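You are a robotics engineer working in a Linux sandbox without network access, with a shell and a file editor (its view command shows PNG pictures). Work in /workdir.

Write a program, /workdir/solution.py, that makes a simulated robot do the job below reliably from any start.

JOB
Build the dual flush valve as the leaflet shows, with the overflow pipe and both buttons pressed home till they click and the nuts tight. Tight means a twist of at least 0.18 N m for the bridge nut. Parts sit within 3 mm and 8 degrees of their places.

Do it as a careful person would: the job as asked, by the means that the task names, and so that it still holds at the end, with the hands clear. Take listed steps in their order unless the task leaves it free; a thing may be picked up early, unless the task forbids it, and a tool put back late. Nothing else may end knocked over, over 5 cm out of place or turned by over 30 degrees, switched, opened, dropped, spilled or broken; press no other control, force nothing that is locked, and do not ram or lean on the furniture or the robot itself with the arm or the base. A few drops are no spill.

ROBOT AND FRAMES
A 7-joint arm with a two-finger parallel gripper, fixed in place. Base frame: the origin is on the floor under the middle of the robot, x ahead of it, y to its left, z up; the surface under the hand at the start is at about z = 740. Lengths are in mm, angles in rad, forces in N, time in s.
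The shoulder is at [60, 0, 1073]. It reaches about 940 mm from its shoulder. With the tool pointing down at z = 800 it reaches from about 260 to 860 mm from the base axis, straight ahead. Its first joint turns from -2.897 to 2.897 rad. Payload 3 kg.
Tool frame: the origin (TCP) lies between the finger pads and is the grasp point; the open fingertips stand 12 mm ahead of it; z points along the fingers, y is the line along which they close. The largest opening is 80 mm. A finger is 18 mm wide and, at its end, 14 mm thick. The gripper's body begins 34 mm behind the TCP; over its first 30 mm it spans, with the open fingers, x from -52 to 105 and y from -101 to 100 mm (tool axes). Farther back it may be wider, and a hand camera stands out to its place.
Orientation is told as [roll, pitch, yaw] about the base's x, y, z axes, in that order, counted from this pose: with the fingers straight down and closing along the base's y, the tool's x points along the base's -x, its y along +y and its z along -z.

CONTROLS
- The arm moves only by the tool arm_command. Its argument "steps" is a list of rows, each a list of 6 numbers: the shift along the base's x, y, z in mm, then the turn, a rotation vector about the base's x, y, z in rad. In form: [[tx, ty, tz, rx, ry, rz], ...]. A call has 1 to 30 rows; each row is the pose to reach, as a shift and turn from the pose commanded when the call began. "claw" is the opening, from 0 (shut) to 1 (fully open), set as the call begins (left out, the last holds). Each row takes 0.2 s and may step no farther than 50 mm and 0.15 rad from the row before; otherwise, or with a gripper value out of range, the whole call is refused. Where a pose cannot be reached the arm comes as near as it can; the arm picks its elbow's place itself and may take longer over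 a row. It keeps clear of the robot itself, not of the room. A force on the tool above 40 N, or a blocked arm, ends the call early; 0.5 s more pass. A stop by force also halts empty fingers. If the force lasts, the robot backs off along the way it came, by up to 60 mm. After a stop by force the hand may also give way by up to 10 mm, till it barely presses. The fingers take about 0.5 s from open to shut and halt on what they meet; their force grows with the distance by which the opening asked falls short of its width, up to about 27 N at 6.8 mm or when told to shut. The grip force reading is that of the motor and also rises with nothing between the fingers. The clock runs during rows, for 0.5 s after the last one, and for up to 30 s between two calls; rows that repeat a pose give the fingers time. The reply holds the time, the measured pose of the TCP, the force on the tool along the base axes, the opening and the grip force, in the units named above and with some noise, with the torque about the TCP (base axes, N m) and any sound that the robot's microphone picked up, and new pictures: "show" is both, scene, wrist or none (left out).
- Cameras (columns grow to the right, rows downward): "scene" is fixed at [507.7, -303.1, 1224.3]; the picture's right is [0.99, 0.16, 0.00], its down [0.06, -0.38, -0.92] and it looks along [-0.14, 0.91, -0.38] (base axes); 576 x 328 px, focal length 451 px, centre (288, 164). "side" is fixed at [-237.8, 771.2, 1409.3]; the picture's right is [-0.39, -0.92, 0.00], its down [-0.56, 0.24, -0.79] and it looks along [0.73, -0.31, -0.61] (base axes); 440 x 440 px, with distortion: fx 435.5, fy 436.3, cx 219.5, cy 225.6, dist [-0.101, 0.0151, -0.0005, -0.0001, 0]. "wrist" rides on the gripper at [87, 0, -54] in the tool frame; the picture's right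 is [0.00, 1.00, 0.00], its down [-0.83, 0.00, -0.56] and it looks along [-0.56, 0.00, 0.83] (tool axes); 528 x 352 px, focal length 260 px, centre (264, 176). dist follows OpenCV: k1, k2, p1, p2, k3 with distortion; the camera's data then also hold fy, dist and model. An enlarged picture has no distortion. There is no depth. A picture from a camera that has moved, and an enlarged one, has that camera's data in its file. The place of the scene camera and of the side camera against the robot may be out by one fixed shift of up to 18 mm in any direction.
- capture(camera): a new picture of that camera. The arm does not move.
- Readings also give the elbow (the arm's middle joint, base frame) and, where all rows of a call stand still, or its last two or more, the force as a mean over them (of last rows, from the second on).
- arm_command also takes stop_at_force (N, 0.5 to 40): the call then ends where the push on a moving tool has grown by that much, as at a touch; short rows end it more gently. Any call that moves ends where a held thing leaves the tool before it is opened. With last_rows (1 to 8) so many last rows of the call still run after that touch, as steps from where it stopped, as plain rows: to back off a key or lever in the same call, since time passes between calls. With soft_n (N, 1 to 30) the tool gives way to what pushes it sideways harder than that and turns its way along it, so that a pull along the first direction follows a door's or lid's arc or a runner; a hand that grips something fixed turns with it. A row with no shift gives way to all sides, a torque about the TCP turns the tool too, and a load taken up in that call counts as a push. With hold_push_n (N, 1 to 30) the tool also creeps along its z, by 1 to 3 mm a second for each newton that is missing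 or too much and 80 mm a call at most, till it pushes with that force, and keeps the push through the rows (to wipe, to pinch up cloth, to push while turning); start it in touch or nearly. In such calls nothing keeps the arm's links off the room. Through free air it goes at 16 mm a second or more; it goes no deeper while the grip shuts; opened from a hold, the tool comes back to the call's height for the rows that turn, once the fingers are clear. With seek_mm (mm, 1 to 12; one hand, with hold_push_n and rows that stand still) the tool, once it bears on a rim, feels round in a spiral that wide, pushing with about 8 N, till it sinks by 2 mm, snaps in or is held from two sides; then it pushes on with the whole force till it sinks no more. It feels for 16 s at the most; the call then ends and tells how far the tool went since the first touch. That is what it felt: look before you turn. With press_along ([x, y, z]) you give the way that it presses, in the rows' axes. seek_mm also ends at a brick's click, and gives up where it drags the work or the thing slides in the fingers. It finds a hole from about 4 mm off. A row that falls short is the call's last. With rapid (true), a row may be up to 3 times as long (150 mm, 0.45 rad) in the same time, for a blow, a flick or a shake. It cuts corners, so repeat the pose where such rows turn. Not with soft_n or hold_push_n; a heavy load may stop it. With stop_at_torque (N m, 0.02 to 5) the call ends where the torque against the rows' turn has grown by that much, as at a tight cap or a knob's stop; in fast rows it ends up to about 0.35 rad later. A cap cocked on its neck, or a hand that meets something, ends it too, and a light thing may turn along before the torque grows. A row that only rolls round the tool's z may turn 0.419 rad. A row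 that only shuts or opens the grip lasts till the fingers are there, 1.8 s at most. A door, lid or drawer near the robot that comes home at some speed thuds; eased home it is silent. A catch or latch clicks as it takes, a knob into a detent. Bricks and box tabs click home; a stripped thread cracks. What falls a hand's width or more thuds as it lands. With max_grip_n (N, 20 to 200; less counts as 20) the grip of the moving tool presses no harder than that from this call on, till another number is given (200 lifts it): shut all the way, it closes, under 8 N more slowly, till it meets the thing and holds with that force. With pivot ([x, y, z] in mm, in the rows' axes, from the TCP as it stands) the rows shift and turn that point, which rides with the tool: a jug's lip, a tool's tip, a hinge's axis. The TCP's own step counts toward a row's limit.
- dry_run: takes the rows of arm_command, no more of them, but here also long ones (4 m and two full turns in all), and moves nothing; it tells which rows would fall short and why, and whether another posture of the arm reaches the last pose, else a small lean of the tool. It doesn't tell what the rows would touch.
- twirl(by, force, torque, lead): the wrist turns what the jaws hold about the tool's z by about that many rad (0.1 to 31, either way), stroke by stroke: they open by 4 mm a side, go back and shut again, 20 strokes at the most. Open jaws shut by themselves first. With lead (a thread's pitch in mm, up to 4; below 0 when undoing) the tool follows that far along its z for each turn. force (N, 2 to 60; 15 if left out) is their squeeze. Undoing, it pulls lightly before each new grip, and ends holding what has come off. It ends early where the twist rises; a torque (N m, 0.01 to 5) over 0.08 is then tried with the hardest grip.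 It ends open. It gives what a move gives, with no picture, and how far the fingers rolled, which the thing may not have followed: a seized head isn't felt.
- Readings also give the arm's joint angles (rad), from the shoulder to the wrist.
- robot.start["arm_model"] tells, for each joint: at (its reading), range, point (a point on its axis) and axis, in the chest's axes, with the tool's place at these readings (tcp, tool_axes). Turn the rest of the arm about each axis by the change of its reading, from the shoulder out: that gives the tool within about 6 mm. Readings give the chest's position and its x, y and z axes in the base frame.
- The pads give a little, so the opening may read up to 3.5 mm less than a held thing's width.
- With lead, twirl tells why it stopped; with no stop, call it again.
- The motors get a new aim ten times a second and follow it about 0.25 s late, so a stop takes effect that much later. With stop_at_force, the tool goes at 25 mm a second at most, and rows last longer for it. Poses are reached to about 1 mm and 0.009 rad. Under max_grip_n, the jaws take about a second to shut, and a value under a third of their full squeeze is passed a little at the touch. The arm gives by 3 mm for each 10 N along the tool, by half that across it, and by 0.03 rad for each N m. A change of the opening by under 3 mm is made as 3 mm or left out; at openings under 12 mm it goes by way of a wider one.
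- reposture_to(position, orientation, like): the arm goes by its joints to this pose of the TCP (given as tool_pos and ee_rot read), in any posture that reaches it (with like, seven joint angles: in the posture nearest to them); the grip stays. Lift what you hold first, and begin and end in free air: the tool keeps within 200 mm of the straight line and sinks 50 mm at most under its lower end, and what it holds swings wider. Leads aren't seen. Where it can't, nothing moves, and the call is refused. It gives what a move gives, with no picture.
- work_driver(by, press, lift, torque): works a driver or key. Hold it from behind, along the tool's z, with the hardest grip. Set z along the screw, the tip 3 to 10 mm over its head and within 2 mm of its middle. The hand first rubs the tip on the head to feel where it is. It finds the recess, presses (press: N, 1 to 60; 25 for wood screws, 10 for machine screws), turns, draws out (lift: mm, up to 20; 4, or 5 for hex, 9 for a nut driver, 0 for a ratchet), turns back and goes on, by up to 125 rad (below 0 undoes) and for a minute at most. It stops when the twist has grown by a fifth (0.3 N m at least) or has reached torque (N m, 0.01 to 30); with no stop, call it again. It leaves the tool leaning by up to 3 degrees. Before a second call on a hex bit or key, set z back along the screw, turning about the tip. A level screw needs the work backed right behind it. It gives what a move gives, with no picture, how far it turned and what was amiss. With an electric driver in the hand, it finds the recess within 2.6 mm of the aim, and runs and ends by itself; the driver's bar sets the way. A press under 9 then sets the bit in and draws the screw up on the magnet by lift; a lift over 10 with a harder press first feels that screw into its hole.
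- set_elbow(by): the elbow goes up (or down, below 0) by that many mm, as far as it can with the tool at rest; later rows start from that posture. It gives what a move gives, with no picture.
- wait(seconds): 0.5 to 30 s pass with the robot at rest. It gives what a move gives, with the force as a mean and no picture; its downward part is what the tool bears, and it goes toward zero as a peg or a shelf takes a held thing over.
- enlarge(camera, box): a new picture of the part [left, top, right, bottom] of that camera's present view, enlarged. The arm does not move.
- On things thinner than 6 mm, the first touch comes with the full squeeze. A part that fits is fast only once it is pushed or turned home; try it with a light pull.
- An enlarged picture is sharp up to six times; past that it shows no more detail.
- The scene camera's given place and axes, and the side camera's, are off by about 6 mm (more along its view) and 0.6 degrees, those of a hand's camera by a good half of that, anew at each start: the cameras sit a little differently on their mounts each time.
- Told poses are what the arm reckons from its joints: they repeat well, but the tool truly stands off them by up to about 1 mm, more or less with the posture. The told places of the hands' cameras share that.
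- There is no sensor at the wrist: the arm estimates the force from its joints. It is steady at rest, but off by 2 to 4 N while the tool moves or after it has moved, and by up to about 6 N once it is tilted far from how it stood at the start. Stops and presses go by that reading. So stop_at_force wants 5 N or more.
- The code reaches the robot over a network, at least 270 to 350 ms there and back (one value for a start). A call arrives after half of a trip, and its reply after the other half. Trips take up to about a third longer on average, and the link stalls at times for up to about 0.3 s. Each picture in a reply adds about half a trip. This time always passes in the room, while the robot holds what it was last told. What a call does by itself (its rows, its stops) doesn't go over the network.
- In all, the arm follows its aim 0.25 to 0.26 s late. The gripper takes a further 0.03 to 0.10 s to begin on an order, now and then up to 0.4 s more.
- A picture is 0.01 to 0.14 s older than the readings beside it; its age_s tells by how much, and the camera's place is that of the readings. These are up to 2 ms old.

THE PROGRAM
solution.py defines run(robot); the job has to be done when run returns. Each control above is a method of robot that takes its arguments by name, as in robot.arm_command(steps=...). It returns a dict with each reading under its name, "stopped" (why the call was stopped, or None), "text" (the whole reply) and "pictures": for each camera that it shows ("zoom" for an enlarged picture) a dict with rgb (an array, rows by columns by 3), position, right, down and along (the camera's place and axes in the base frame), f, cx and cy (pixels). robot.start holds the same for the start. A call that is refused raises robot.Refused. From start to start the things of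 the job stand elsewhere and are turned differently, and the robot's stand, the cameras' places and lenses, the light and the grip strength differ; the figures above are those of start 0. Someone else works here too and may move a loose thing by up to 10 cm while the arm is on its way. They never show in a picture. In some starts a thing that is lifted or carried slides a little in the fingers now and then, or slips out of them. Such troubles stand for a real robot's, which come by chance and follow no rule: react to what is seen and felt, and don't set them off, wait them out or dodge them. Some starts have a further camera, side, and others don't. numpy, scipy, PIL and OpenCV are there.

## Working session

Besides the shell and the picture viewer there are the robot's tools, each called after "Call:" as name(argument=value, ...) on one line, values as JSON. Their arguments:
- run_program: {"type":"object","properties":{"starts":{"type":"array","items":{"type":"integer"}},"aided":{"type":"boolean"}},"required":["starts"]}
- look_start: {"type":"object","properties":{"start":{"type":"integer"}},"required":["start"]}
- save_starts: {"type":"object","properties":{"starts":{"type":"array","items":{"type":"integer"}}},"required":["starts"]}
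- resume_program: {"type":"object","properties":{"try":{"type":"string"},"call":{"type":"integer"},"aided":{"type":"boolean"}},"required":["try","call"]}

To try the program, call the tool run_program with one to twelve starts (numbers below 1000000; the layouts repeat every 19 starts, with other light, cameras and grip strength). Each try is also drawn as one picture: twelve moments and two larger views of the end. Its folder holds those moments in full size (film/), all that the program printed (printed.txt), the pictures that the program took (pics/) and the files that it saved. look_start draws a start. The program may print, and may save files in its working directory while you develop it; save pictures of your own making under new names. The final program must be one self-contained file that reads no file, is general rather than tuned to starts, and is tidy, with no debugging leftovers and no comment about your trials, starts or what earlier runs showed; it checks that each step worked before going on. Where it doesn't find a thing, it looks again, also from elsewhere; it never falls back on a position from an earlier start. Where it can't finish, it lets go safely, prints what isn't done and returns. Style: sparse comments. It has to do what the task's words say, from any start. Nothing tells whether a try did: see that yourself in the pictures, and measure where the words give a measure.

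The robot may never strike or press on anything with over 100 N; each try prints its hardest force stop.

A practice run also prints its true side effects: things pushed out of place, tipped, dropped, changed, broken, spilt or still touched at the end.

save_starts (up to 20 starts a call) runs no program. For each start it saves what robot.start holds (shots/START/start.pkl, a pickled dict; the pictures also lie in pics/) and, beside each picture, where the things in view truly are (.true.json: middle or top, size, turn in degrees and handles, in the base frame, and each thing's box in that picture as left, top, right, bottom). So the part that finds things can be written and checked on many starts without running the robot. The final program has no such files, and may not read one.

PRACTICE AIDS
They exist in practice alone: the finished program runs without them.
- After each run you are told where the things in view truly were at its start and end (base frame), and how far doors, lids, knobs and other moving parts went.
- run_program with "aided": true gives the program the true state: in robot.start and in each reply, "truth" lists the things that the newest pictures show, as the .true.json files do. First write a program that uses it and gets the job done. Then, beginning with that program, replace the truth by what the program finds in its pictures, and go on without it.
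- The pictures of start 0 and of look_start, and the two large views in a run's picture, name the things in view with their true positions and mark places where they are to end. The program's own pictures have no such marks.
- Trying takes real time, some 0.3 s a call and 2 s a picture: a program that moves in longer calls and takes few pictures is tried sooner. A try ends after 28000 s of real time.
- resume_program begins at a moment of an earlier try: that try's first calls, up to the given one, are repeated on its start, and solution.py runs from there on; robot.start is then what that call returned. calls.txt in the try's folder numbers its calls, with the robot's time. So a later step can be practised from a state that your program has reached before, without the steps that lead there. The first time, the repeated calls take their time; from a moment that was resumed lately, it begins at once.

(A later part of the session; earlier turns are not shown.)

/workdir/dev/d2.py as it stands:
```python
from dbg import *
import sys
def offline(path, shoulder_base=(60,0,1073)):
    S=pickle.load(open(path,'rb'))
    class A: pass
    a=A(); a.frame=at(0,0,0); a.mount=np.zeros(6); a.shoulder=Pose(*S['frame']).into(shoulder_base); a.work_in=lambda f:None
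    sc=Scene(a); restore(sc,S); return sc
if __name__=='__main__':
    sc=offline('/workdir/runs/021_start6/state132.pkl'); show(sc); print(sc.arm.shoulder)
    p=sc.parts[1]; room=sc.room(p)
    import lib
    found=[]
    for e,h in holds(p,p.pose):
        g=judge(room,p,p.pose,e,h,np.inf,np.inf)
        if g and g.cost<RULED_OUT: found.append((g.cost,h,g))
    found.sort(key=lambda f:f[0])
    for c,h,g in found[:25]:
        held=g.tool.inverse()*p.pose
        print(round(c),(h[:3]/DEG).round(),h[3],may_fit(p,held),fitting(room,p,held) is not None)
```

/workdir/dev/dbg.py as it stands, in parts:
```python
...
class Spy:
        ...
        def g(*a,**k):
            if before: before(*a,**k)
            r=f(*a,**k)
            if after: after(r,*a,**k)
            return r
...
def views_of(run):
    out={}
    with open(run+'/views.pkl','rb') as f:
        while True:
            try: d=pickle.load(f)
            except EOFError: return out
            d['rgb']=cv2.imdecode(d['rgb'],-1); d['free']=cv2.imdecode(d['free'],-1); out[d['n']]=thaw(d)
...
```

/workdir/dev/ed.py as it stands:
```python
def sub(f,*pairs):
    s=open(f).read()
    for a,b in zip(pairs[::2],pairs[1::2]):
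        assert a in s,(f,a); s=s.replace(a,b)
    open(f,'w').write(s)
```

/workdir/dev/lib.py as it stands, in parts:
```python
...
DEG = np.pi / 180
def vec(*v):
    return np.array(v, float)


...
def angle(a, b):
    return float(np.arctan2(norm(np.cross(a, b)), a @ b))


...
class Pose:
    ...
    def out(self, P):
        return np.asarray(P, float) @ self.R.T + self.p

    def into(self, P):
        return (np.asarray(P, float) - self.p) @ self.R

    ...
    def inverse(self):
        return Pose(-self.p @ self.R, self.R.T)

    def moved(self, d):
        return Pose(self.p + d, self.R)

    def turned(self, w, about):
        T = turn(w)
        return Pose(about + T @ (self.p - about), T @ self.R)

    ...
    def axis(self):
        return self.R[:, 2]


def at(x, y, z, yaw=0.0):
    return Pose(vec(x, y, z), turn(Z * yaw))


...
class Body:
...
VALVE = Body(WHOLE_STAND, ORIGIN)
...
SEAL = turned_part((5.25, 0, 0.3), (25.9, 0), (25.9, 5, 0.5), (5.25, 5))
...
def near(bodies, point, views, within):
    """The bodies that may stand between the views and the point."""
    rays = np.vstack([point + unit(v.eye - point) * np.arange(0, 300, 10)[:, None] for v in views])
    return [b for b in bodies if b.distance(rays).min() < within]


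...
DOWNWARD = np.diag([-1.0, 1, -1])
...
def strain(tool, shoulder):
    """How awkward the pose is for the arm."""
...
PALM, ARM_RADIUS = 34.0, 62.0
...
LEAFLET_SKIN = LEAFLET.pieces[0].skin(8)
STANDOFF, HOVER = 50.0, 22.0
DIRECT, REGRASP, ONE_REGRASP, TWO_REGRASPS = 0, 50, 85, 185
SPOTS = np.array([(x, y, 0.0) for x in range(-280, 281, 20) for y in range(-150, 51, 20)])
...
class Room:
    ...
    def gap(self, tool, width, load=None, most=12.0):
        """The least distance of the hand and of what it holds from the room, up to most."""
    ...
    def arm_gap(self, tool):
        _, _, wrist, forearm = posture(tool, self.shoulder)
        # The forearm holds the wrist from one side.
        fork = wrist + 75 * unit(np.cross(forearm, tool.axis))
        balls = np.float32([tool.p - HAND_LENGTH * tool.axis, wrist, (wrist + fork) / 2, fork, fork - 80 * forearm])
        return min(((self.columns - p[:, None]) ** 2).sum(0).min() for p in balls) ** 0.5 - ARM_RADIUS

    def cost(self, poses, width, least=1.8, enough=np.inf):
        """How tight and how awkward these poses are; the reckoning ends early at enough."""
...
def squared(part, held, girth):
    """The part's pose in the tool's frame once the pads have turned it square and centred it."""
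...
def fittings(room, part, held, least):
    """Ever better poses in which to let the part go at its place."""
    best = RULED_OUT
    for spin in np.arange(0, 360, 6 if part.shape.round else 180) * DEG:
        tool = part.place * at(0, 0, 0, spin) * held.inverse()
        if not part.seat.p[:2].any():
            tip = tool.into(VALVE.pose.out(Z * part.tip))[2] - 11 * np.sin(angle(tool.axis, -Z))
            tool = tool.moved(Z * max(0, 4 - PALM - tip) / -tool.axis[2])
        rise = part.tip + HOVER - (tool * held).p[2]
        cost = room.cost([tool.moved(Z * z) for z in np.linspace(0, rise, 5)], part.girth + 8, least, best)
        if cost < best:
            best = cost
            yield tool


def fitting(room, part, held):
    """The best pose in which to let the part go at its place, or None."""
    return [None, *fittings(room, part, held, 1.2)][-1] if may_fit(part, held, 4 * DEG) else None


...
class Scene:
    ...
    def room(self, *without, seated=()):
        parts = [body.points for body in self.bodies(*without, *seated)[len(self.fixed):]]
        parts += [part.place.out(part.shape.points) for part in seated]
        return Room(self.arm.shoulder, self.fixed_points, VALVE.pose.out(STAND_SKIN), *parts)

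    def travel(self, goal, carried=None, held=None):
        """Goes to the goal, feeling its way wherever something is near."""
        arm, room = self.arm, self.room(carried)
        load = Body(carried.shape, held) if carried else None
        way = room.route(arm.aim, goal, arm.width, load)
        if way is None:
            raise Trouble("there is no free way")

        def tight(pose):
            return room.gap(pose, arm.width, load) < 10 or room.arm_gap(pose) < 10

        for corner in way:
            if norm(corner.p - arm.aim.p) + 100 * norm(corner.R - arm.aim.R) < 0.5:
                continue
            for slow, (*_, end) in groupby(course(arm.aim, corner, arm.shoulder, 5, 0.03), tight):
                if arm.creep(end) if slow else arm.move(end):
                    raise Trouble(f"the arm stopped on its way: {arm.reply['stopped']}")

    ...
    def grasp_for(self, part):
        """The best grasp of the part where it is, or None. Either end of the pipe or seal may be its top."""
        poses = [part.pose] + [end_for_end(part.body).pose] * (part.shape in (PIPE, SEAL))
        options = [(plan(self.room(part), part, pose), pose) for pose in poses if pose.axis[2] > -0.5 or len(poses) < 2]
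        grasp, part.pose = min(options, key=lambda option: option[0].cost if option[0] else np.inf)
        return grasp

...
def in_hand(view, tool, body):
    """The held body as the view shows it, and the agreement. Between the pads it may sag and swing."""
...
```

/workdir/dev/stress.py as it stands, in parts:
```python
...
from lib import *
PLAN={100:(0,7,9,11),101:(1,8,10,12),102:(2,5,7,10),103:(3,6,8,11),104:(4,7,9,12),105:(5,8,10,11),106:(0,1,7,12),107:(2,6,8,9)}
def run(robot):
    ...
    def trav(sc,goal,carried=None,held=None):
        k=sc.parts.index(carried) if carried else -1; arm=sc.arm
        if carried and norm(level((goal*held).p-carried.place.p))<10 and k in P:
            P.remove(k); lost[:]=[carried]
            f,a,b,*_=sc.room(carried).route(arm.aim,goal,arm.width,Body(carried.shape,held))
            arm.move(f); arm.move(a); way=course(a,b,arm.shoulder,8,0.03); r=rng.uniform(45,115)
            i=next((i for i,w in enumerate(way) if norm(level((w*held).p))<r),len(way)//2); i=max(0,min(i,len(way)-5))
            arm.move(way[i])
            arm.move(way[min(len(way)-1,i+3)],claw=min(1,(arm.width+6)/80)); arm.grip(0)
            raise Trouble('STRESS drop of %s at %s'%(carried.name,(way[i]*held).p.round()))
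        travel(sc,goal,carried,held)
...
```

View /workdir/runs/033_start202/film.png

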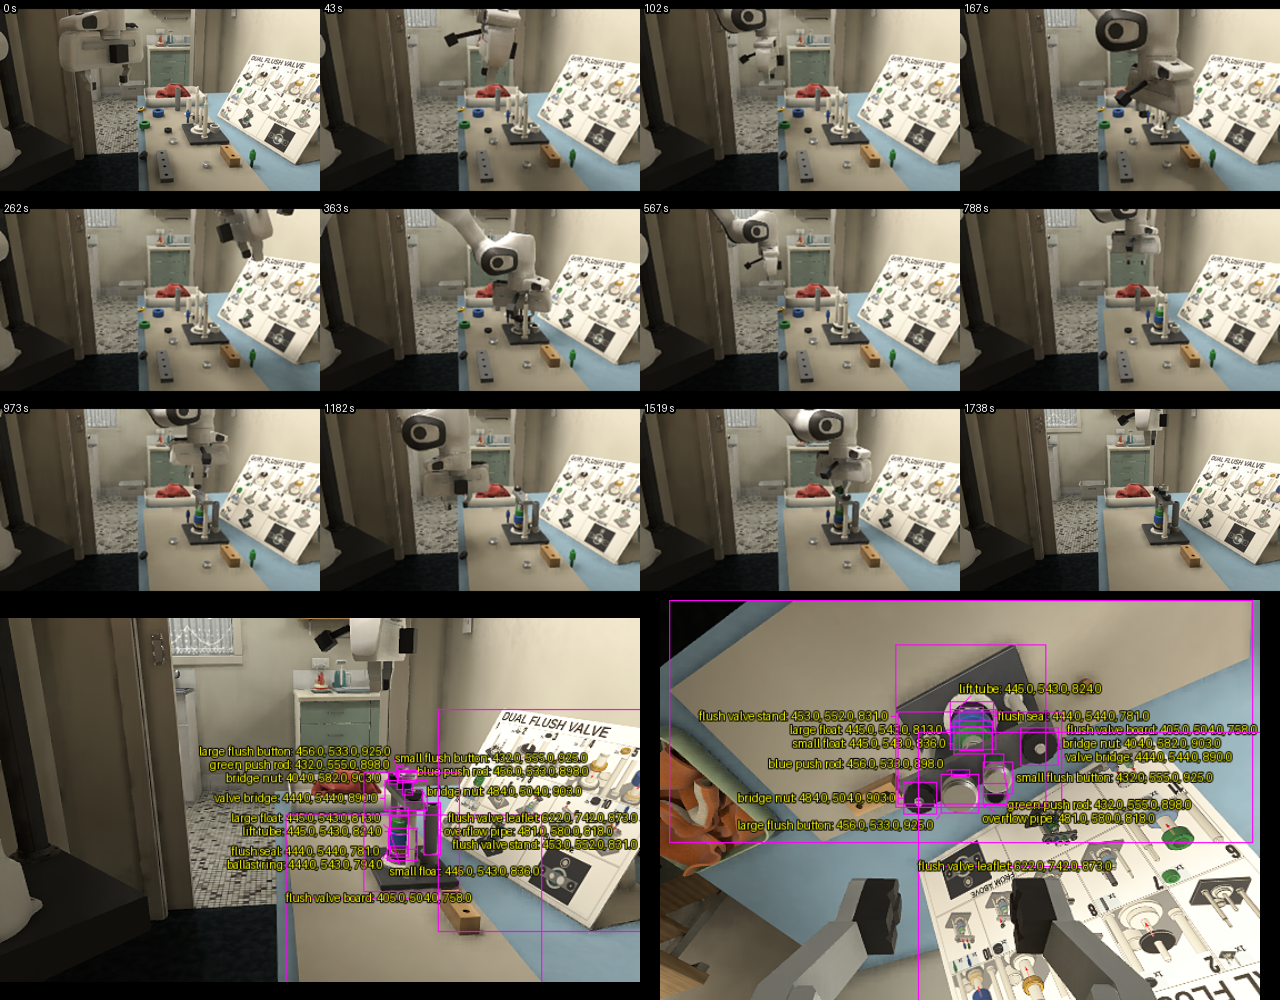

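```bash
cd /workdir/dev; cat > d15.py <<'EOF'
from d2 import *
import lib
run='/workdir/runs/033_start202'; V=views_of(run); sc=offline(run+'/state102.pkl'); p=sc.parts[0]
p.pose=at(-140.2,30.2,9.8); g=sc.grasp_for(p); room=sc.room(p)
print(g.cost,g.tool.axis,[n for n in V if 102<n<125])
tool=Pose(*V[121].tool) if 121 in V else None
held0=squared(p,g.tool.inverse()*p.pose,g.girth); print(held0.p,held0.axis)
for dz,da in (0,0),(-1.45,0),(0,-.03),(0,.03),(-1.45,-.03),(-1.45,.03),(1.5,0):
    held=held0.turned(Y*da,held0.p).moved(vec(.25,0,dz)); out=[]
    for spin in np.arange(0,360,6)*DEG:
        t=p.place*at(0,0,0,spin)*held.inverse()
        tip=t.into(VALVE.pose.out(Z*p.tip))[2]-11*np.sin(angle(t.axis,-Z)); t=t.moved(Z*max(0,4-PALM-tip)/-t.axis[2])
        rise=p.tip+HOVER-(t*held).p[2]; P=[t.moved(Z*z) for z in np.linspace(0,rise,5)]
        out.append((round(room.cost(P,60,1.2)),round(spin/DEG),[round(room.gap(x,60),1) for x in P],round(room.arm_gap(P[0])),round(strain(P[0],room.shoulder))))
    print(dz,da,held.axis,sorted(out)[:3])
EOF
python3 d15.py; grep -h "isn't where it was" ../runs/0[23]*/log.txt | sort | uniq -c
```

```text
32.92169215851288 [-0.02  0.02 -1.  ] [107, 112, 117, 121]
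[-0.18  0.   10.72] [-0.03  0.   -1.  ]
0 0 [-0.03  0.   -1.  ] [(27, 72, [3.9, 4.1, 5.4, 7.1, 8.8], 60, 3), (27, 252, [3.9, 4.1, 5.4, 7.1, 8.8], 60, 4), (32, 0, [2.9, 5.6, 6.1, 10.9, 12.0], 60, 1)]
-1.45 0 [-0.03  0.   -1.  ] [(27, 72, [4.0, 4.1, 4.9, 7.1, 8.0], 60, 3), (27, 252, [4.0, 4.1, 4.9, 7.1, 8.0], 60, 4), (32, 0, [3.0, 5.6, 6.1, 10.9, 11.4], 60, 1)]
0 -0.03 [ 0.  0. -1.] [(23, 0, [4.0, 7.8, 8.0, 10.9, 11.5], 62, 0), (25, 72, [4.0, 4.1, 4.5, 7.1, 8.0], 62, 3), (26, 78, [4.0, 7.1, 7.2, 11.9, 12.0], 62, 3)]
0 0.03 [-0.06  0.   -1.  ] [(35, 6, [2.8, 3.0, 6.0, 6.1, 8.9], 58, 1), (37, 72, [2.9, 4.1, 6.5, 7.1, 9.7], 58, 4), (37, 252, [2.9, 4.1, 6.5, 7.1, 9.7], 58, 4)]
-1.45 -0.03 [ 0.  0. -1.] [(23, 0, [4.0, 7.8, 7.9, 10.9, 11.1], 62, 0), (25, 72, [4.0, 4.1, 4.2, 7.1, 7.5], 62, 3), (26, 78, [4.0, 7.1, 7.1, 11.9, 12.0], 62, 3)]
-1.45 0.03 [-0.06  0.   -1.  ] [(35, 6, [2.8, 3.0, 5.4, 6.1, 7.9], 58, 1), (37, 72, [2.9, 4.1, 6.0, 7.1, 8.8], 58, 4), (37, 252, [2.9, 4.1, 6.0, 7.1, 8.8], 58, 4)]
1.5 0 [-0.03  0.   -1.  ] [(27, 72, [3.9, 4.1, 5.9, 7.1, 9.7], 60, 3), (27, 252, [3.9, 4.1, 5.9, 7.1, 9.7], 60, 4), (32, 6, [3.0, 3.0, 5.2, 6.1, 8.9], 60, 1)]
      1 Setback: the ballast ring isn't where it was.
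      2 Setback: the large float isn't where it was.
      2 Setback: the lift tube isn't where it was.
      1 Setback: the small button isn't where it was.
      1 Setback: the valve bridge isn't where it was.
```

```bash
cd /workdir/dev; cat > d15.py <<'EOF'
from d2 import *
import lib
run='/workdir/runs/033_start202'; V=views_of(run); sc=offline(run+'/state102.pkl'); p=sc.parts[0]
room=sc.room(p); tool=Pose(*V[121].tool); print(tool.p,tool.axis)
held0=squared(p,tool.moved(-30*Z).inverse()*at(-140.2,30.2,9.8),52)
s,b=in_hand(V[121],tool,Body(SEAL,tool*held0)); held0=tool.inverse()*b.pose; print(s,held0.p,held0.axis,fitting(room,p,held0) is not None)
for up in 0,15:
  for da in np.arange(-.16,.17,.04):
    held=Pose(held0.p,DOWNWARD).turned(Y*da,held0.p); out=[]
    for spin in np.arange(0,360,6)*DEG:
        t=p.place*at(0,0,0,spin)*held.inverse()
        tip=t.into(VALVE.pose.out(Z*p.tip))[2]-11*np.sin(angle(t.axis,-Z)); t=t.moved(Z*(up+max(0,4-PALM-tip)/-t.axis[2]))
        rise=p.tip+HOVER-(t*held).p[2]; P=[t.moved(Z*z) for z in np.linspace(0,rise,5)]
        out.append((round(room.cost(P,60,1.2)),round(spin/DEG),round(min(room.gap(x,60) for x in P),1),round((t*held).p[2])))
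    print(up,held.axis,sorted(out)[:3])
EOF
python3 d15.py
```

```text
[-137.92   28.53   50.13] [-0.04  0.03 -1.  ]
0.7873876491419692 [-2.03  0.05 10.05] [-0.08  0.   -1.  ] False
0 [ 0.16  0.   -0.99] [(1169, 150, -1.7, 61), (1171, 210, -1.7, 61), (1172, 30, -1.7, 61)]
0 [ 0.12  0.   -0.99] [(1097, 150, 0.6, 61), (1099, 210, 0.6, 61), (1100, 30, 0.6, 61)]
0 [ 0.08  0.   -1.  ] [(43, 144, 2.2, 61), (46, 36, 2.2, 61), (46, 216, 2.2, 61)]
0 [ 0.04  0.   -1.  ] [(27, 144, 3.6, 60), (30, 36, 3.6, 60), (30, 216, 3.6, 60)]
0 [ 0.  0. -1.] [(23, 144, 4.0, 60), (26, 36, 4.0, 60), (26, 216, 4.0, 60)]
0 [-0.04  0.   -1.  ] [(70, 144, 1.3, 60), (72, 36, 1.3, 60), (72, 216, 1.3, 60)]
0 [-0.08  0.   -1.  ] [(66, 150, 1.5, 61), (68, 30, 1.5, 61), (68, 210, 1.5, 61)]
0 [-0.12  0.   -0.99] [(1115, 162, 0.1, 61), (1116, 198, 0.1, 61), (1117, 156, -0.0, 61)]
0 [-0.16  0.   -0.99] [(1160, 162, -1.4, 61), (1161, 198, -1.4, 61), (1162, 18, -1.4, 61)]
15 [ 0.16  0.   -0.99] [(1115, 150, 0.1, 76), (1117, 210, 0.1, 76), (1118, 30, 0.1, 76)]
15 [ 0.12  0.   -0.99] [(1084, 150, 1.1, 76), (1089, 210, 0.9, 76), (1090, 30, 0.9, 76)]
15 [ 0.08  0.   -1.  ] [(24, 144, 4.3, 76), (27, 36, 4.3, 76), (27, 216, 4.3, 76)]
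15 [ 0.04  0.   -1.  ] [(17, 144, 6.0, 75), (20, 36, 5.9, 75), (20, 216, 5.9, 75)]
15 [ 0.  0. -1.] [(16, 144, 6.0, 75), (18, 36, 5.9, 75), (18, 216, 5.9, 75)]
15 [-0.04  0.   -1.  ] [(26, 144, 3.8, 75), (28, 36, 3.8, 75), (28, 216, 3.8, 75)]
15 [-0.08  0.   -1.  ] [(54, 150, 1.8, 76), (58, 210, 1.7, 76), (59, 30, 1.7, 76)]
15 [-0.12  0.   -0.99] [(79, 162, 1.2, 76), (80, 198, 1.2, 76), (81, 18, 1.2, 76)]
15 [-0.16  0.   -0.99] [(1094, 162, 0.8, 76), (1096, 198, 0.8, 76), (1097, 18, 0.8, 76)]
```

```bash
cd /workdir/dev; cat > /tmp/e4.py <<'EOF'
import sys; sys.path.insert(0,'/workdir/dev')
from ed import sub
sub('p5_plan.py','''            tip = tool.into(VALVE.pose.out(Z * part.tip))[2] - 11 * np.sin(angle(tool.axis, -Z))
            tool = tool.moved(Z * max(0, 4 - PALM - tip) / -tool.axis[2])
''','''            # The stem stays clear of the palm. Collars drop the rest of the way; the tube drives the seal home.
            tip = tool.into(VALVE.pose.out(Z * part.tip))[2] - 11 * np.sin(angle(tool.axis, -Z))
            tool = tool.moved(Z * max(0, (16 if part.shape is SEAL else 4) - PALM - tip) / -tool.axis[2])
''','''STANDOFF, HOVER = 50.0, 22.0
''','''STANDOFF, HOVER, ABOVE_PARTS = 50.0, 22.0, 120.0
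''')
sub('p6_job.py','''        """Goes to the goal, feeling its way wherever something is near."""''',
'''        """Goes to the goal, feeling its way wherever something is near or may have been moved to."""''',
'''return room.gap(pose, arm.width, load) < 10 or room.arm_gap(pose) < 10''',
'''return pose.p[2] < ABOVE_PARTS or room.gap(pose, arm.width, load) < 10 or room.arm_gap(pose) < 10''')
sub('stress.py',"107:(2,6,8,9)}","107:(2,6,8,9),\n300:(2,7,10),301:(3,8,11),302:(4,6,12),303:(0,7,9),304:(1,8,11),305:(5,7,12),306:(6,8,9),307:(2,10,11)}","rng.uniform(45,115)","rng.uniform(45,115 if n<300 else 150)")
EOF
python3 /tmp/e4.py; sh build.sh; cp lib.py ../solution_backup_v4.py; sh par.sh g0.py | grep -c . ; grep -h "FAIL\|NOSET\|Error\|fsea" /tmp/a.txt /tmp/b.txt; cp stress.py ../solution.py
```

```text
19
```

Call:
run_program(starts=[300,301,302,303,304,305,306,307], aided=true)

```text
start 300: the program ran to its end; ended at 2483 s after 1371 calls; force stops 0; side effects: none; picture: runs/034_start300/film.png
truly, at the start (base frame, mm): flush seal middle [402.0, 628.0, 761.0], turned -45.0 degrees; lift tube middle [337.0, 663.0, 789.0], turned 102.0 degrees; ballast ring middle [320.0, 455.0, 754.0], turned -122.0 degrees; large float middle [242.0, 600.0, 762.0], turned -169.0 degrees; small float middle [330.0, 535.0, 759.0], turned -57.0 degrees; valve bridge middle [508.0, 267.0, 755.0], turned -45.0 degrees; green push rod middle [659.0, 431.0, 777.0], turned -18.0 degrees; blue push rod middle [476.0, 381.0, 777.0], turned -71.0 degrees; overflow pipe middle [260.0, 677.0, 801.0], turned -45.0 degrees; bridge nut middle [392.0, 310.0, 753.0], turned 129.0 degrees; small flush button middle [694.0, 284.0, 756.0], turned -58.0 degrees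; bridge nut middle [578.0, 445.0, 756.0], turned 9.0 degrees; large flush button middle [390.0, 444.0, 756.0], turned -65.0 degrees; flush valve board middle [441.0, 469.0, 758.0], turned -45.0 degrees; flush valve stand middle [488.0, 516.0, 831.0], turned -45.0 degrees
truly, at the end (base frame, mm): flush seal middle [480.0, 507.0, 781.0], turned -98.0 degrees; lift tube middle [479.0, 507.0, 824.0], turned 120.0 degrees; ballast ring middle [480.0, 507.0, 794.0], turned -101.0 degrees; large float middle [480.0, 507.0, 813.0], turned 178.0 degrees; small float middle [479.0, 506.0, 836.0], turned -27.0 degrees; valve bridge middle [479.0, 508.0, 890.0], turned -46.0 degrees; green push rod middle [468.0, 520.0, 898.0], turned 23.0 degrees; blue push rod middle [491.0, 496.0, 898.0], turned 33.0 degrees; overflow pipe middle [516.0, 544.0, 818.0], turned -119.0 degrees; bridge nut middle [518.0, 467.0, 903.0], turned 160.0 degrees; small flush button middle [468.0, 520.0, 925.0], turned 80.0 degrees; bridge nut middle [440.0, 547.0, 903.0], turned -20.0 degrees; large flush button middle [491.0, 496.0, 925.0], turned -36.0 degrees; flush valve stand middle [488.0, 516.0, 831.0], turned -46.0 degrees; flush valve board middle [441.0, 469.0, 758.0], turned -45.0 degrees; flush valve leaflet middle [647.0, 727.0, 873.0], turned -39.0 degrees
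stress {2, 10, 7} /workdir/runs/034_start300
Setback: STRESS drop of ballast ring at [-54. -94. 137.].
Setback: the arm stopped on its way: stopped in row 5: the held thing left the tool; the commanded pose is now the measured one.
Setback: STRESS drop of left bridge nut at [ 95.  27. 187.].
Setback: the arm stopped on its way: stopped in row 4: the held thing left the tool; the commanded pose is now the measured one.
Setback: STRESS drop of blue push rod at [ 62. -54. 183.].
The valve is built.

start 301: the program ran to its end; ended at 2116 s after 1116 calls; force stops 0; side effects: none; picture: runs/034_start301/film.png
truly, at the start (base frame, mm): flush seal middle [366.0, 522.0, 761.0], turned -45.0 degrees; lift tube middle [318.0, 389.0, 789.0], turned 114.0 degrees; ballast ring middle [267.0, 439.0, 754.0], turned -160.0 degrees; large float middle [147.0, 443.0, 762.0], turned -161.0 degrees; small float middle [236.0, 503.0, 759.0], turned -81.0 degrees; valve bridge middle [458.0, 160.0, 755.0], turned 121.0 degrees; green push rod middle [342.0, 462.0, 777.0], turned 22.0 degrees; blue push rod middle [688.0, 228.0, 777.0], turned -79.0 degrees; overflow pipe middle [225.0, 571.0, 801.0], turned -45.0 degrees; bridge nut middle [644.0, 336.0, 749.0], turned -25.0 degrees; small flush button middle [366.0, 359.0, 756.0], turned -11.0 degrees; bridge nut middle [598.0, 142.0, 756.0], turned 43.0 degrees; large flush button middle [614.0, 197.0, 756.0], turned 137.0 degrees; small red t-shirt middle [95.0, 711.0, 774.0], its own corners (two of the hem, then the upper outer ends) [[125.0, 696.0, 753.0], [112.0, 719.0, 745.0], [114.0, 813.0, 745.0], [43.0, 621.0, 746.0]], the middle of its top edge [52.0, 730.0, 746.0], 21% lying open; dry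 washing basket middle [94.0, 709.0, 765.0], turned -45.0 degrees
truly, at the end (base frame, mm): flush seal middle [444.0, 401.0, 781.0], turned -150.0 degrees; lift tube middle [444.0, 400.0, 824.0], turned 120.0 degrees; ballast ring middle [444.0, 400.0, 794.0], turned -142.0 degrees; large float middle [444.0, 399.0, 813.0], turned 142.0 degrees; small float middle [444.0, 400.0, 836.0], turned -117.0 degrees; valve bridge middle [444.0, 401.0, 890.0], turned 135.0 degrees; green push rod middle [432.0, 414.0, 898.0], turned 23.0 degrees; blue push rod middle [457.0, 389.0, 898.0], turned -51.0 degrees; overflow pipe middle [481.0, 438.0, 818.0], turned -107.0 degrees; bridge nut middle [484.0, 361.0, 903.0], turned -95.0 degrees; small flush button middle [432.0, 414.0, 925.0], turned 81.0 degrees; bridge nut middle [404.0, 440.0, 903.0], turned -153.0 degrees; large flush button middle [457.0, 389.0, 925.0], turned -103.0 degrees; flush valve stand middle [452.0, 409.0, 831.0], turned -45.0 degrees; flush valve board middle [405.0, 363.0, 758.0], turned -45.0 degrees; flush valve leaflet middle [645.0, 533.0, 873.0], turned -43.0 degrees
stress {8, 11, 3} /workdir/runs/034_start301
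Setback: STRESS drop of large float at [-78. -35. 182.].
Setback: STRESS drop of right bridge nut at [ 65.   8. 187.].
Setback: the right bridge nut isn't on the stand.
Setback: STRESS drop of small button at [-24. -76. 198.].
The valve is built.

start 302: the program ran to its end; ended at 1892 s after 1026 calls; force stops 0; side effects: none; picture: runs/034_start302/film.png
truly, at the start (base frame, mm): flush seal middle [296.0, 663.0, 761.0], turned -45.0 degrees; lift tube middle [194.0, 644.0, 789.0], turned 40.0 degrees; ballast ring middle [230.0, 715.0, 754.0], turned -67.0 degrees; large float middle [88.0, 590.0, 762.0], turned 63.0 degrees; small float middle [243.0, 485.0, 759.0], turned -23.0 degrees; valve bridge middle [402.0, 303.0, 755.0], turned -45.0 degrees; green push rod middle [571.0, 321.0, 777.0], turned 122.0 degrees; blue push rod middle [578.0, 403.0, 777.0], turned 59.0 degrees; overflow pipe middle [154.0, 713.0, 801.0], turned -45.0 degrees; bridge nut middle [630.0, 420.0, 749.0], turned -24.0 degrees; small flush button middle [359.0, 424.0, 756.0], turned -50.0 degrees; bridge nut middle [149.0, 501.0, 756.0], turned 94.0 degrees; large flush button middle [494.0, 291.0, 756.0], turned 147.0 degrees; flush valve board middle [334.0, 504.0, 758.0], turned -45.0 degrees; flush valve stand middle [382.0, 552.0, 831.0], turned -45.0 degrees
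truly, at the end (base frame, mm): flush seal middle [373.0, 543.0, 781.0], turned 63.0 degrees; lift tube middle [374.0, 542.0, 824.0], turned 32.0 degrees; ballast ring middle [373.0, 542.0, 794.0], turned -108.0 degrees; large float middle [373.0, 542.0, 813.0], turned 46.0 degrees; small float middle [373.0, 542.0, 836.0], turned 3.0 degrees; valve bridge middle [374.0, 543.0, 890.0], turned -45.0 degrees; green push rod middle [362.0, 555.0, 898.0], turned 117.0 degrees; blue push rod middle [386.0, 531.0, 898.0], turned 35.0 degrees; overflow pipe middle [410.0, 579.0, 818.0], turned -109.0 degrees; bridge nut middle [413.0, 503.0, 903.0], turned 4.0 degrees; small flush button middle [362.0, 555.0, 925.0], turned -40.0 degrees; bridge nut middle [334.0, 582.0, 903.0], turned 118.0 degrees; large flush button middle [386.0, 531.0, 925.0], turned -142.0 degrees; flush valve stand middle [382.0, 551.0, 831.0], turned -45.0 degrees; flush valve board middle [335.0, 504.0, 758.0], turned -45.0 degrees; flush valve leaflet middle [572.0, 722.0, 873.0], turned -53.0 degrees
stress {4, 12, 6} /workdir/runs/034_start302
Setback: STRESS drop of small float at [ -45. -111.  137.].
Setback: STRESS drop of valve bridge at [ 96. -58. 187.].
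Setback: STRESS drop of large button at [144. -31. 198.].
The valve is built.

start 303: the program ran to its end; ended at 2252 s after 1131 calls; force stops 0; side effects: none; picture: runs/034_start303/film.png
truly, at the start (base frame, mm): flush seal middle [296.0, 663.0, 761.0], turned -45.0 degrees; lift tube middle [85.0, 595.0, 789.0], turned -54.0 degrees; ballast ring middle [232.0, 482.0, 754.0], turned 142.0 degrees; large float middle [136.0, 653.0, 762.0], turned 134.0 degrees; small float middle [166.0, 507.0, 759.0], turned -101.0 degrees; valve bridge middle [402.0, 303.0, 755.0], turned -45.0 degrees; green push rod middle [473.0, 491.0, 777.0], turned -121.0 degrees; blue push rod middle [360.0, 431.0, 777.0], turned -97.0 degrees; overflow pipe middle [154.0, 713.0, 801.0], turned -45.0 degrees; bridge nut middle [526.0, 525.0, 750.0], turned 56.0 degrees; small flush button middle [636.0, 414.0, 751.0], turned -61.0 degrees; bridge nut middle [486.0, 332.0, 756.0], turned 70.0 degrees; large flush button middle [502.0, 399.0, 756.0], turned -72.0 degrees; flush valve board middle [334.0, 504.0, 758.0], turned -45.0 degrees; flush valve stand middle [382.0, 552.0, 831.0], turned -45.0 degrees; apricot towel middle [641.0, 166.0, 759.0], its own corners [[516.0, 168.0, 747.0], [649.0, 42.0, 747.0], [765.0, 176.0, 792.0], [648.0, 303.0, 747.0]], 30% lying open
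truly, at the end (base frame, mm): flush seal middle [374.0, 542.0, 781.0], turned 114.0 degrees; lift tube middle [373.0, 543.0, 824.0], turned -69.0 degrees; ballast ring middle [373.0, 543.0, 794.0], turned 132.0 degrees; large float middle [373.0, 543.0, 813.0], turned 2.0 degrees; small float middle [373.0, 542.0, 836.0], turned -102.0 degrees; valve bridge middle [374.0, 542.0, 890.0], turned -45.0 degrees; green push rod middle [363.0, 553.0, 898.0], turned 39.0 degrees; blue push rod middle [386.0, 530.0, 898.0], turned -79.0 degrees; overflow pipe middle [410.0, 579.0, 818.0], turned -109.0 degrees; bridge nut middle [413.0, 502.0, 903.0], turned 86.0 degrees; small flush button middle [363.0, 553.0, 925.0], turned -20.0 degrees; bridge nut middle [334.0, 582.0, 903.0], turned 77.0 degrees; large flush button middle [386.0, 530.0, 925.0], turned -42.0 degrees; flush valve stand middle [382.0, 550.0, 831.0], turned -45.0 degrees; flush valve board middle [335.0, 504.0, 758.0], turned -45.0 degrees; flush valve leaflet middle [609.0, 692.0, 873.0], turned -41.0 degrees
stress {0, 9, 7} /workdir/runs/034_start303
Setback: STRESS drop of flush seal at [-63.  18. 197.].
Setback: STRESS drop of left bridge nut at [ 87. -15. 187.].
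Setback: STRESS drop of green push rod at [108.  31. 168.].
The valve is built.

start 304: the program ran to its end; ended at 2357 s after 1255 calls; force stops 0; side effects: none; picture: runs/034_start304/film.png
truly, at the start (base frame, mm): flush seal middle [402.0, 699.0, 761.0], turned -45.0 degrees; lift tube middle [356.0, 759.0, 789.0], turned -45.0 degrees; ballast ring middle [289.0, 626.0, 754.0], turned 140.0 degrees; large float middle [202.0, 603.0, 762.0], turned -135.0 degrees; small float middle [302.0, 712.0, 759.0], turned 77.0 degrees; valve bridge middle [494.0, 330.0, 755.0], turned -77.0 degrees; green push rod middle [633.0, 421.0, 777.0], turned -177.0 degrees; blue push rod middle [739.0, 500.0, 748.0], turned 65.0 degrees; overflow pipe middle [260.0, 748.0, 801.0], turned -45.0 degrees; bridge nut middle [569.0, 505.0, 756.0], turned -126.0 degrees; small flush button middle [353.0, 576.0, 756.0], turned -78.0 degrees; bridge nut middle [646.0, 338.0, 756.0], turned 24.0 degrees; large flush button middle [486.0, 454.0, 756.0], turned -136.0 degrees; flush valve board middle [441.0, 540.0, 758.0], turned -45.0 degrees
truly, at the end (base frame, mm): flush seal middle [480.0, 579.0, 781.0], turned -45.0 degrees; lift tube middle [479.0, 579.0, 824.0], turned -19.0 degrees; ballast ring middle [479.0, 579.0, 794.0], turned 141.0 degrees; large float middle [479.0, 580.0, 813.0], turned -147.0 degrees; small float middle [479.0, 580.0, 836.0], turned -109.0 degrees; valve bridge middle [480.0, 578.0, 890.0], turned -46.0 degrees; green push rod middle [468.0, 591.0, 898.0], turned -141.0 degrees; blue push rod middle [492.0, 567.0, 898.0], turned 168.0 degrees; overflow pipe middle [516.0, 615.0, 818.0], turned -101.0 degrees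; bridge nut middle [440.0, 618.0, 903.0], turned 79.0 degrees; small flush button middle [468.0, 591.0, 925.0], turned -3.0 degrees; bridge nut middle [519.0, 539.0, 903.0], turned -162.0 degrees; large flush button middle [492.0, 567.0, 925.0], turned -106.0 degrees; flush valve stand middle [488.0, 587.0, 831.0], turned -45.0 degrees; flush valve board middle [441.0, 540.0, 758.0], turned -45.0 degrees; flush valve leaflet middle [690.0, 734.0, 873.0], turned -50.0 degrees
stress {8, 1, 11} /workdir/runs/034_start304
Setback: the lift tube isn't where it was.
Setback: STRESS drop of lift tube at [-98.  16. 182.].
Setback: the lift tube didn't come along.
Setback: STRESS drop of right bridge nut at [136.  -8. 187.].
Setback: STRESS drop of small button at [-61. -53. 198.].
The valve is built.

start 305: the program ran to its end; ended at 2472 s after 1239 calls; force stops 0; side effects: none; picture: runs/034_start305/film.png
truly, at the start (base frame, mm): flush seal middle [190.0, 699.0, 761.0], turned -45.0 degrees; lift tube middle [201.0, 848.0, 756.0], turned 130.0 degrees; ballast ring middle [104.0, 650.0, 754.0], turned -76.0 degrees; large float middle [120.0, 479.0, 762.0], turned 74.0 degrees; small float middle [-9.0, 568.0, 757.0], turned -157.0 degrees; valve bridge middle [281.0, 322.0, 755.0], turned 126.0 degrees; green push rod middle [478.0, 363.0, 777.0], turned 139.0 degrees; blue push rod middle [209.0, 764.0, 768.0], turned -52.0 degrees; overflow pipe middle [48.0, 748.0, 801.0], turned -45.0 degrees; bridge nut middle [275.0, 452.0, 756.0], turned 158.0 degrees; small flush button middle [436.0, 551.0, 751.0], turned -35.0 degrees; bridge nut middle [61.0, 519.0, 756.0], turned -120.0 degrees; large flush button middle [514.0, 412.0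, 756.0], turned -132.0 degrees; apricot towel middle [535.0, 201.0, 759.0], its own corners [[410.0, 203.0, 747.0], [543.0, 77.0, 747.0], [659.0, 211.0, 792.0], [542.0, 338.0, 747.0]], 30% lying open; towel basket middle [540.0, 207.0, 757.0], turned -45.0 degrees
truly, at the end (base frame, mm): flush seal middle [267.0, 578.0, 781.0], turned 33.0 degrees; lift tube middle [267.0, 578.0, 824.0], turned -53.0 degrees; ballast ring middle [266.0, 578.0, 794.0], turned -94.0 degrees; large float middle [267.0, 578.0, 813.0], turned 56.0 degrees; small float middle [267.0, 578.0, 836.0], turned 78.0 degrees; valve bridge middle [267.0, 578.0, 890.0], turned 135.0 degrees; green push rod middle [255.0, 591.0, 898.0], turned -113.0 degrees; blue push rod middle [279.0, 567.0, 898.0], turned -40.0 degrees; overflow pipe middle [304.0, 615.0, 818.0], turned -167.0 degrees; bridge nut middle [227.0, 618.0, 903.0], turned -132.0 degrees; small flush button middle [255.0, 591.0, 925.0], turned -44.0 degrees; bridge nut middle [307.0, 539.0, 903.0], turned -149.0 degrees; large flush button middle [279.0, 567.0, 925.0], turned -133.0 degrees; flush valve stand middle [275.0, 587.0, 831.0], turned -45.0 degrees; flush valve board middle [228.0, 540.0, 758.0], turned -45.0 degrees; flush valve leaflet middle [489.0, 744.0, 873.0], turned -34.0 degrees
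stress {12, 5, 7} /workdir/runs/034_start305
Setback: STRESS drop of overflow pipe at [-114.   32.   56.].
Setback: STRESS drop of left bridge nut at [ 84. -77. 187.].
Setback: STRESS drop of large button at [ 82.  26. 198.].
The valve is built.

start 306: the program ran to its end; ended at 2543 s after 1668 calls; force stops 0; side effects: none; picture: runs/034_start306/film.png
truly, at the start (base frame, mm): flush seal middle [437.0, 663.0, 761.0], turned -45.0 degrees; lift tube middle [395.0, 751.0, 789.0], turned -110.0 degrees; ballast ring middle [570.0, 378.0, 754.0], turned 96.0 degrees; large float middle [234.0, 614.0, 762.0], turned 106.0 degrees; small float middle [359.0, 621.0, 759.0], turned -45.0 degrees; valve bridge middle [460.0, 342.0, 755.0], turned -51.0 degrees; green push rod middle [636.0, 332.0, 777.0], turned -16.0 degrees; blue push rod middle [474.0, 449.0, 777.0], turned 153.0 degrees; overflow pipe middle [296.0, 713.0, 801.0], turned -45.0 degrees; bridge nut middle [369.0, 513.0, 756.0], turned -4.0 degrees; small flush button middle [631.0, 484.0, 756.0], turned 145.0 degrees; bridge nut middle [509.0, 251.0, 754.0], turned -50.0 degrees; large flush button middle [658.0, 529.0, 754.0], turned -28.0 degrees; flush valve board middle [476.0, 504.0, 758.0], turned -45.0 degrees; flush valve stand middle [523.0, 552.0, 831.0], turned -45.0 degrees; apricot towel middle [782.0, 166.0, 759.0], its own corners [[657.0, 168.0, 747.0], [790.0, 42.0, 747.0], [906.0, 176.0, 792.0], [789.0, 303.0, 747.0]], 30% lying open
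truly, at the end (base frame, mm): flush seal middle [515.0, 543.0, 781.0], turned -34.0 degrees; lift tube middle [515.0, 543.0, 824.0], turned -71.0 degrees; ballast ring middle [515.0, 543.0, 794.0], turned 96.0 degrees; large float middle [515.0, 542.0, 813.0], turned 111.0 degrees; small float middle [514.0, 542.0, 836.0], turned -33.0 degrees; valve bridge middle [481.0, 460.0, 765.0], turned -35.0 degrees; green push rod middle [637.0, 332.0, 777.0], turned -17.0 degrees; blue push rod middle [458.0, 424.0, 757.0], turned 146.0 degrees; overflow pipe middle [552.0, 580.0, 818.0], turned -101.0 degrees; bridge nut middle [369.0, 513.0, 756.0], turned -5.0 degrees; small flush button middle [631.0, 484.0, 756.0], turned 145.0 degrees; bridge nut middle [509.0, 251.0, 754.0], turned -50.0 degrees; large flush button middle [658.0, 529.0, 754.0], turned -28.0 degrees; flush valve stand middle [523.0, 552.0, 831.0], turned -45.0 degrees; flush valve board middle [476.0, 504.0, 758.0], turned -45.0 degrees; flush valve leaflet middle [674.0, 742.0, 873.0], turned -51.0 degrees
stress {8, 9, 6} /workdir/runs/034_start306
Setback: the small float isn't where it was.
Setback: STRESS drop of valve bridge at [ 28. -37. 187.].
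Setback: the valve bridge is nowhere to be seen.
Setback: the valve bridge isn't on the stand.
Setback: the valve bridge is nowhere to be seen.
Setback: the valve bridge isn't on the stand.
Setback: the valve bridge is nowhere to be seen.
Setback: the valve bridge isn't on the stand.
Setback: the valve bridge is nowhere to be seen.
Stopped: the valve bridge isn't on the stand.
Not in place: valve bridge, left bridge nut, right bridge nut, green push rod, blue push rod, small button, large button.

start 307: the program ran to its end; ended at 2586 s after 1426 calls; force stops 0; side effects: none; picture: runs/034_start307/film.png
truly, at the start (base frame, mm): flush seal middle [472.0, 628.0, 761.0], turned -45.0 degrees; lift tube middle [535.0, 385.0, 789.0], turned 50.0 degrees; ballast ring middle [307.0, 499.0, 754.0], turned 170.0 degrees; large float middle [329.0, 573.0, 762.0], turned 51.0 degrees; small float middle [418.0, 713.0, 759.0], turned 32.0 degrees; valve bridge middle [590.0, 276.0, 755.0], turned 138.0 degrees; green push rod middle [386.0, 417.0, 777.0], turned -101.0 degrees; blue push rod middle [663.0, 284.0, 777.0], turned -169.0 degrees; overflow pipe middle [331.0, 677.0, 801.0], turned -45.0 degrees; bridge nut middle [746.0, 422.0, 756.0], turned -178.0 degrees; small flush button middle [342.0, 447.0, 756.0], turned 72.0 degrees; bridge nut middle [407.0, 511.0, 756.0], turned 115.0 degrees; large flush button middle [745.0, 337.0, 756.0], turned 169.0 degrees
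truly, at the end (base frame, mm): flush seal middle [550.0, 508.0, 781.0], turned -35.0 degrees; lift tube middle [550.0, 507.0, 824.0], turned 73.0 degrees; ballast ring middle [550.0, 507.0, 794.0], turned 141.0 degrees; large float middle [550.0, 507.0, 813.0], turned 19.0 degrees; small float middle [550.0, 507.0, 836.0], turned 68.0 degrees; valve bridge middle [549.0, 507.0, 890.0], turned 135.0 degrees; green push rod middle [537.0, 520.0, 898.0], turned -99.0 degrees; blue push rod middle [561.0, 496.0, 898.0], turned -169.0 degrees; overflow pipe middle [586.0, 544.0, 818.0], turned -94.0 degrees; bridge nut middle [589.0, 468.0, 903.0], turned 71.0 degrees; small flush button middle [537.0, 520.0, 925.0], turned 84.0 degrees; bridge nut middle [510.0, 547.0, 903.0], turned 133.0 degrees; large flush button middle [561.0, 496.0, 925.0], turned -173.0 degrees; flush valve stand middle [558.0, 516.0, 831.0], turned -45.0 degrees; flush valve board middle [511.0, 469.0, 758.0], turned -45.0 degrees; flush valve leaflet middle [689.0, 744.0, 873.0], turned -39.0 degrees
stress {11, 2, 10} /workdir/runs/034_start307
Setback: STRESS drop of ballast ring at [-81. -68. 182.].
Setback: the arm stopped on its way: stopped in row 4: the held thing left the tool; the commanded pose is now the measured one.
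Setback: STRESS drop of blue push rod at [107. -22. 183.].
Setback: the fingers can't get at the blue push rod.
Setback: the arm stopped on its way: stopped in row 21: the held thing left the tool; the commanded pose is now the measured one.
Setback: STRESS drop of small button at [-66. -87. 198.].
Setback: the small button isn't where it was.
The valve is built.
```

```bash
cd /workdir/runs; grep -n -A22 "STRESS drop of valve" 034_start306/log.txt | cut -c1-200; echo; grep -n -A75 "STRESS drop of blue" 034_start307/log.txt | grep -v "    id" | cut -c1-220; echo; grep -n "== nudge\|stroke\|== press\|== make_room" 034_start30*/log.txt | cut -c1-220
```

```text
146:Setback: STRESS drop of valve bridge at [ 28. -37. 187.].
147-== survey  #656 t1037 real1307
148-  stand [0.58 0.68 0.75 0.59 0.59 0.  ] [-0.1  0.3] 0.001
149-  again valve bridge None
150-  again blue push rod None
151-    id blue push rod pan 0.48 [  44. -124.    7.] 90
152-    id blue push rod [716, 718] 0.66 [  44. -124.    7.] 90
153-    id right bridge nut [722, 726] 0.57 [-11. -96.  15.] 117
154-    id right bridge nut pan 0.48 [ 203. -213.    1.] 90
155-    id right bridge nut [730, 734] 0.47 [ 202. -211.    5.] 91
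156-    id right bridge nut [737, 740] 0.37 [ 37. -73.  14.] 56
157-    id right bridge nut pan 0.48 [ 203. -213.    1.] 90
158-    id right bridge nut [761, 764] 0.53 [ 202. -211.    5.] 91
159-    id right bridge nut [777, 779] 0.37 [ 77. -63.  10.] 55
160-  missing ['valve bridge'] tilted [('right bridge nut', 117), ('blue push rod', 90), ('large button', 32)]
161-  TRUTH valve bridge [ 35.21 -83.18  15.32] 90 SEEN None
162-== bring valve bridge #779 t1229 real1495
163-== survey  #779 t1229 real1495
164-  stand [0.74 0.68 0.7  0.45 0.71 0.43] [-0.41 -0.02] 0.000
165-    id right bridge nut [831, 833] 0.46 [ -0. -93.  14.] 118
166-  again right bridge nut None
167-    id right bridge nut [848, 850] 0.46 [-15. -95.  12.] 116
168-    id right bridge nut pan 0.48 [ 202. -213.    5.] 90

186:Setback: STRESS drop of blue push rod at [107. -22. 183.].
187-== survey  #831 t1591 real2462
188-  stand [0.84 0.74 0.79 0.58 0.7  0.73] [-0.12 -0.81] -0.001
189-  again blue push rod None
192-  missing [] tilted [('blue push rod', 89)]
193-  TRUTH blue push rod [88.87 13.2   9.6 ] 90 SEEN (array([87.86, 11.86,  7.52]), 89)
194-== bring blue push rod #892 t1668 real2538
196-  again blue push rod (array([87.6, 11.9,  7.4]), 90)
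197-== nudge blue push rod #900 t1681 real2659
198-  stroke False 1133 (array([81.6 , 48.58, 29.35]), array([146.87, -53.66,  29.35]), array([-0.4 ,  0.02, -0.92]))
199-== make_room blue push rod #900 t1681 real2716
200-Setback: the fingers can't get at the blue push rod.
201-== survey  #902 t1716 real2737
202-  stand [0.8  0.81 0.72 0.63 0.65 0.64] [-0.06 -0.61] -0.002
203-  missing [] tilted [('blue push rod', 90)]
204-  TRUTH blue push rod [88.87 13.2   9.6 ] 90 SEEN (array([87.64, 11.94,  7.39]), 90)
205-== bring blue push rod #947 t1758 real2779
207-  again blue push rod (array([88.1, 11.9,  8.3]), 90)
208-== nudge blue push rod #953 t1776 real2903
209-  stroke False 184 (array([84.73, 48.01, 29.43]), array([117.71, -11.24,  29.43]), array([-0.45,  0.14, -0.88]))
210-== bring blue push rod #966 t1832 real3018
211-  again blue push rod None
212-== survey  #975 t1848 real3029
213-  stand [0.75 0.77 0.78 0.68 0.71 0.93] [ 0.04 -0.83] -0.001
216-  missing [] tilted [('blue push rod', 90)]
217-  TRUTH blue push rod [ 95.96 -16.49   9.6 ] 90 SEEN (array([ 94.86, -18.11,   8.25]), 90)
219-  again blue push rod (array([ 94.7, -17.9,   7.6]), 90)
220-== nudge blue push rod #1032 t1926 real3215
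221-  stroke False 53 (array([113.81,  25.87,  19.08]), array([ 98.66, -75.95,  19.08]), array([-0.25,  0.28, -0.93]))
222-  #1041 arm_command ['stop_at_force'] F [-1.4, 0.7, -1.5] w 0.0 ['stopped in row 3:']
223-== bring blue push rod #1042 t1978 real3309
225-  again blue push rod (array([ 93.3, -46. ,   8.3]), 89)
226-  take lean22 pitch89 cost124 w70 False
227-  held 0.82 [-0.21  0.37 -0.48] [0.   0.   0.01]
228-== set_down  #1061 t2038 real3384
229-  #1063 arm_command ['stop_at_force'] F [-0.5, -0.3, -2.1] w 0.0 ['stopped in row 21: the held thing left the tool; the commanded pose is now the measured one']
230-Setback: the arm stopped on its way: stopped in row 21: the held thing left the tool; the commanded pose is now the measured one.
231-== survey  #1066 t2061 real3418
232-  stand [0.75 0.75 0.77 0.61 0.71 0.67] [ 0.02 -0.72] -0.002
233-  again blue push rod None
236-  missing [] tilted [('blue push rod', 90)]
237-  TRUTH blue push rod [ 161.77 -102.01    9.6 ] 90 SEEN (array([ 160.77, -102.94,    8.24]), 90)
238-== bring blue push rod #1129 t2140 real3491
240-  again blue push rod (array([ 161. , -103. ,    8.6]), 90)
241-  take lean38 pitch52 cost45 w30 True
242-  held 0.75 [-0.5   0.13  0.36] [ 0.01  0.   -0.02]
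243-  held 0.67 [-0.05 -0.08  0.04] [ 0.    0.01 -0.  ]
244-  stand [0.07] [ 0.02 -0.72] -0.002
245-  push 7 True [ 0.25 -0.31 -0.41] [-1.48 -1.34 -0.2 ]
246-  push 7 False [0.33 0.61 1.28] [-1.55 -4.95  8.  ]
247-== secure blue push rod #1169 t2219 real3606
248-  stand [0.76 0.74] [-0.13 -0.74] -0.002
249-  guide 0.68 [0.4  0.17 0.64] tilt 0
250-== bring small button #1180 t2235 real3619
251-  again small button (array([-103.7, -190.4,    7.6]), 0)
252-  take lean0 pitch0 cost22 w36 True
253-  held 0.82 [0.07 0.87 0.63] [-0.  0. -0.]
254-  #1202 arm_command ['claw'] F [0.1, -1.4, 0.5] w 27.2 ['heard: thud']
255-Setback: STRESS drop of small button at [-66. -87. 198.].
256-== survey  #1206 t2284 real3654
257-  stand [0.85 0.79 0.73 0.58 0.72 0.64] [-0.08 -0.61] -0.002
258-  again small button None
261-  missing [] tilted []

034_start303/log.txt:42:== nudge flush seal #202 t339 real460
034_start303/log.txt:43:  stroke False 79 (array([-32.61,  66.87,  31.38]), array([-151.8 ,    5.64,   31.38]), array([ 0.19, -0.25, -0.95]))
034_start303/log.txt:44:  stroke True 120 (array([-58.28,  33.1 ,  36.74]), array([-68.43,  65.84,  36.74]), array([ 0.34, -0.21, -0.92]))
034_start307/log.txt:197:== nudge blue push rod #900 t1681 real2659
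034_start307/log.txt:198:  stroke False 1133 (array([81.6 , 48.58, 29.35]), array([146.87, -53.66,  29.35]), array([-0.4 ,  0.02, -0.92]))
034_start307/log.txt:199:== make_room blue push rod #900 t1681 real2716
034_start307/log.txt:208:== nudge blue push rod #953 t1776 real2903
034_start307/log.txt:209:  stroke False 184 (array([84.73, 48.01, 29.43]), array([117.71, -11.24,  29.43]), array([-0.45,  0.14, -0.88]))
034_start307/log.txt:220:== nudge blue push rod #1032 t1926 real3215
034_start307/log.txt:221:  stroke False 53 (array([113.81,  25.87,  19.08]), array([ 98.66, -75.95,  19.08]), array([-0.25,  0.28, -0.93]))
```

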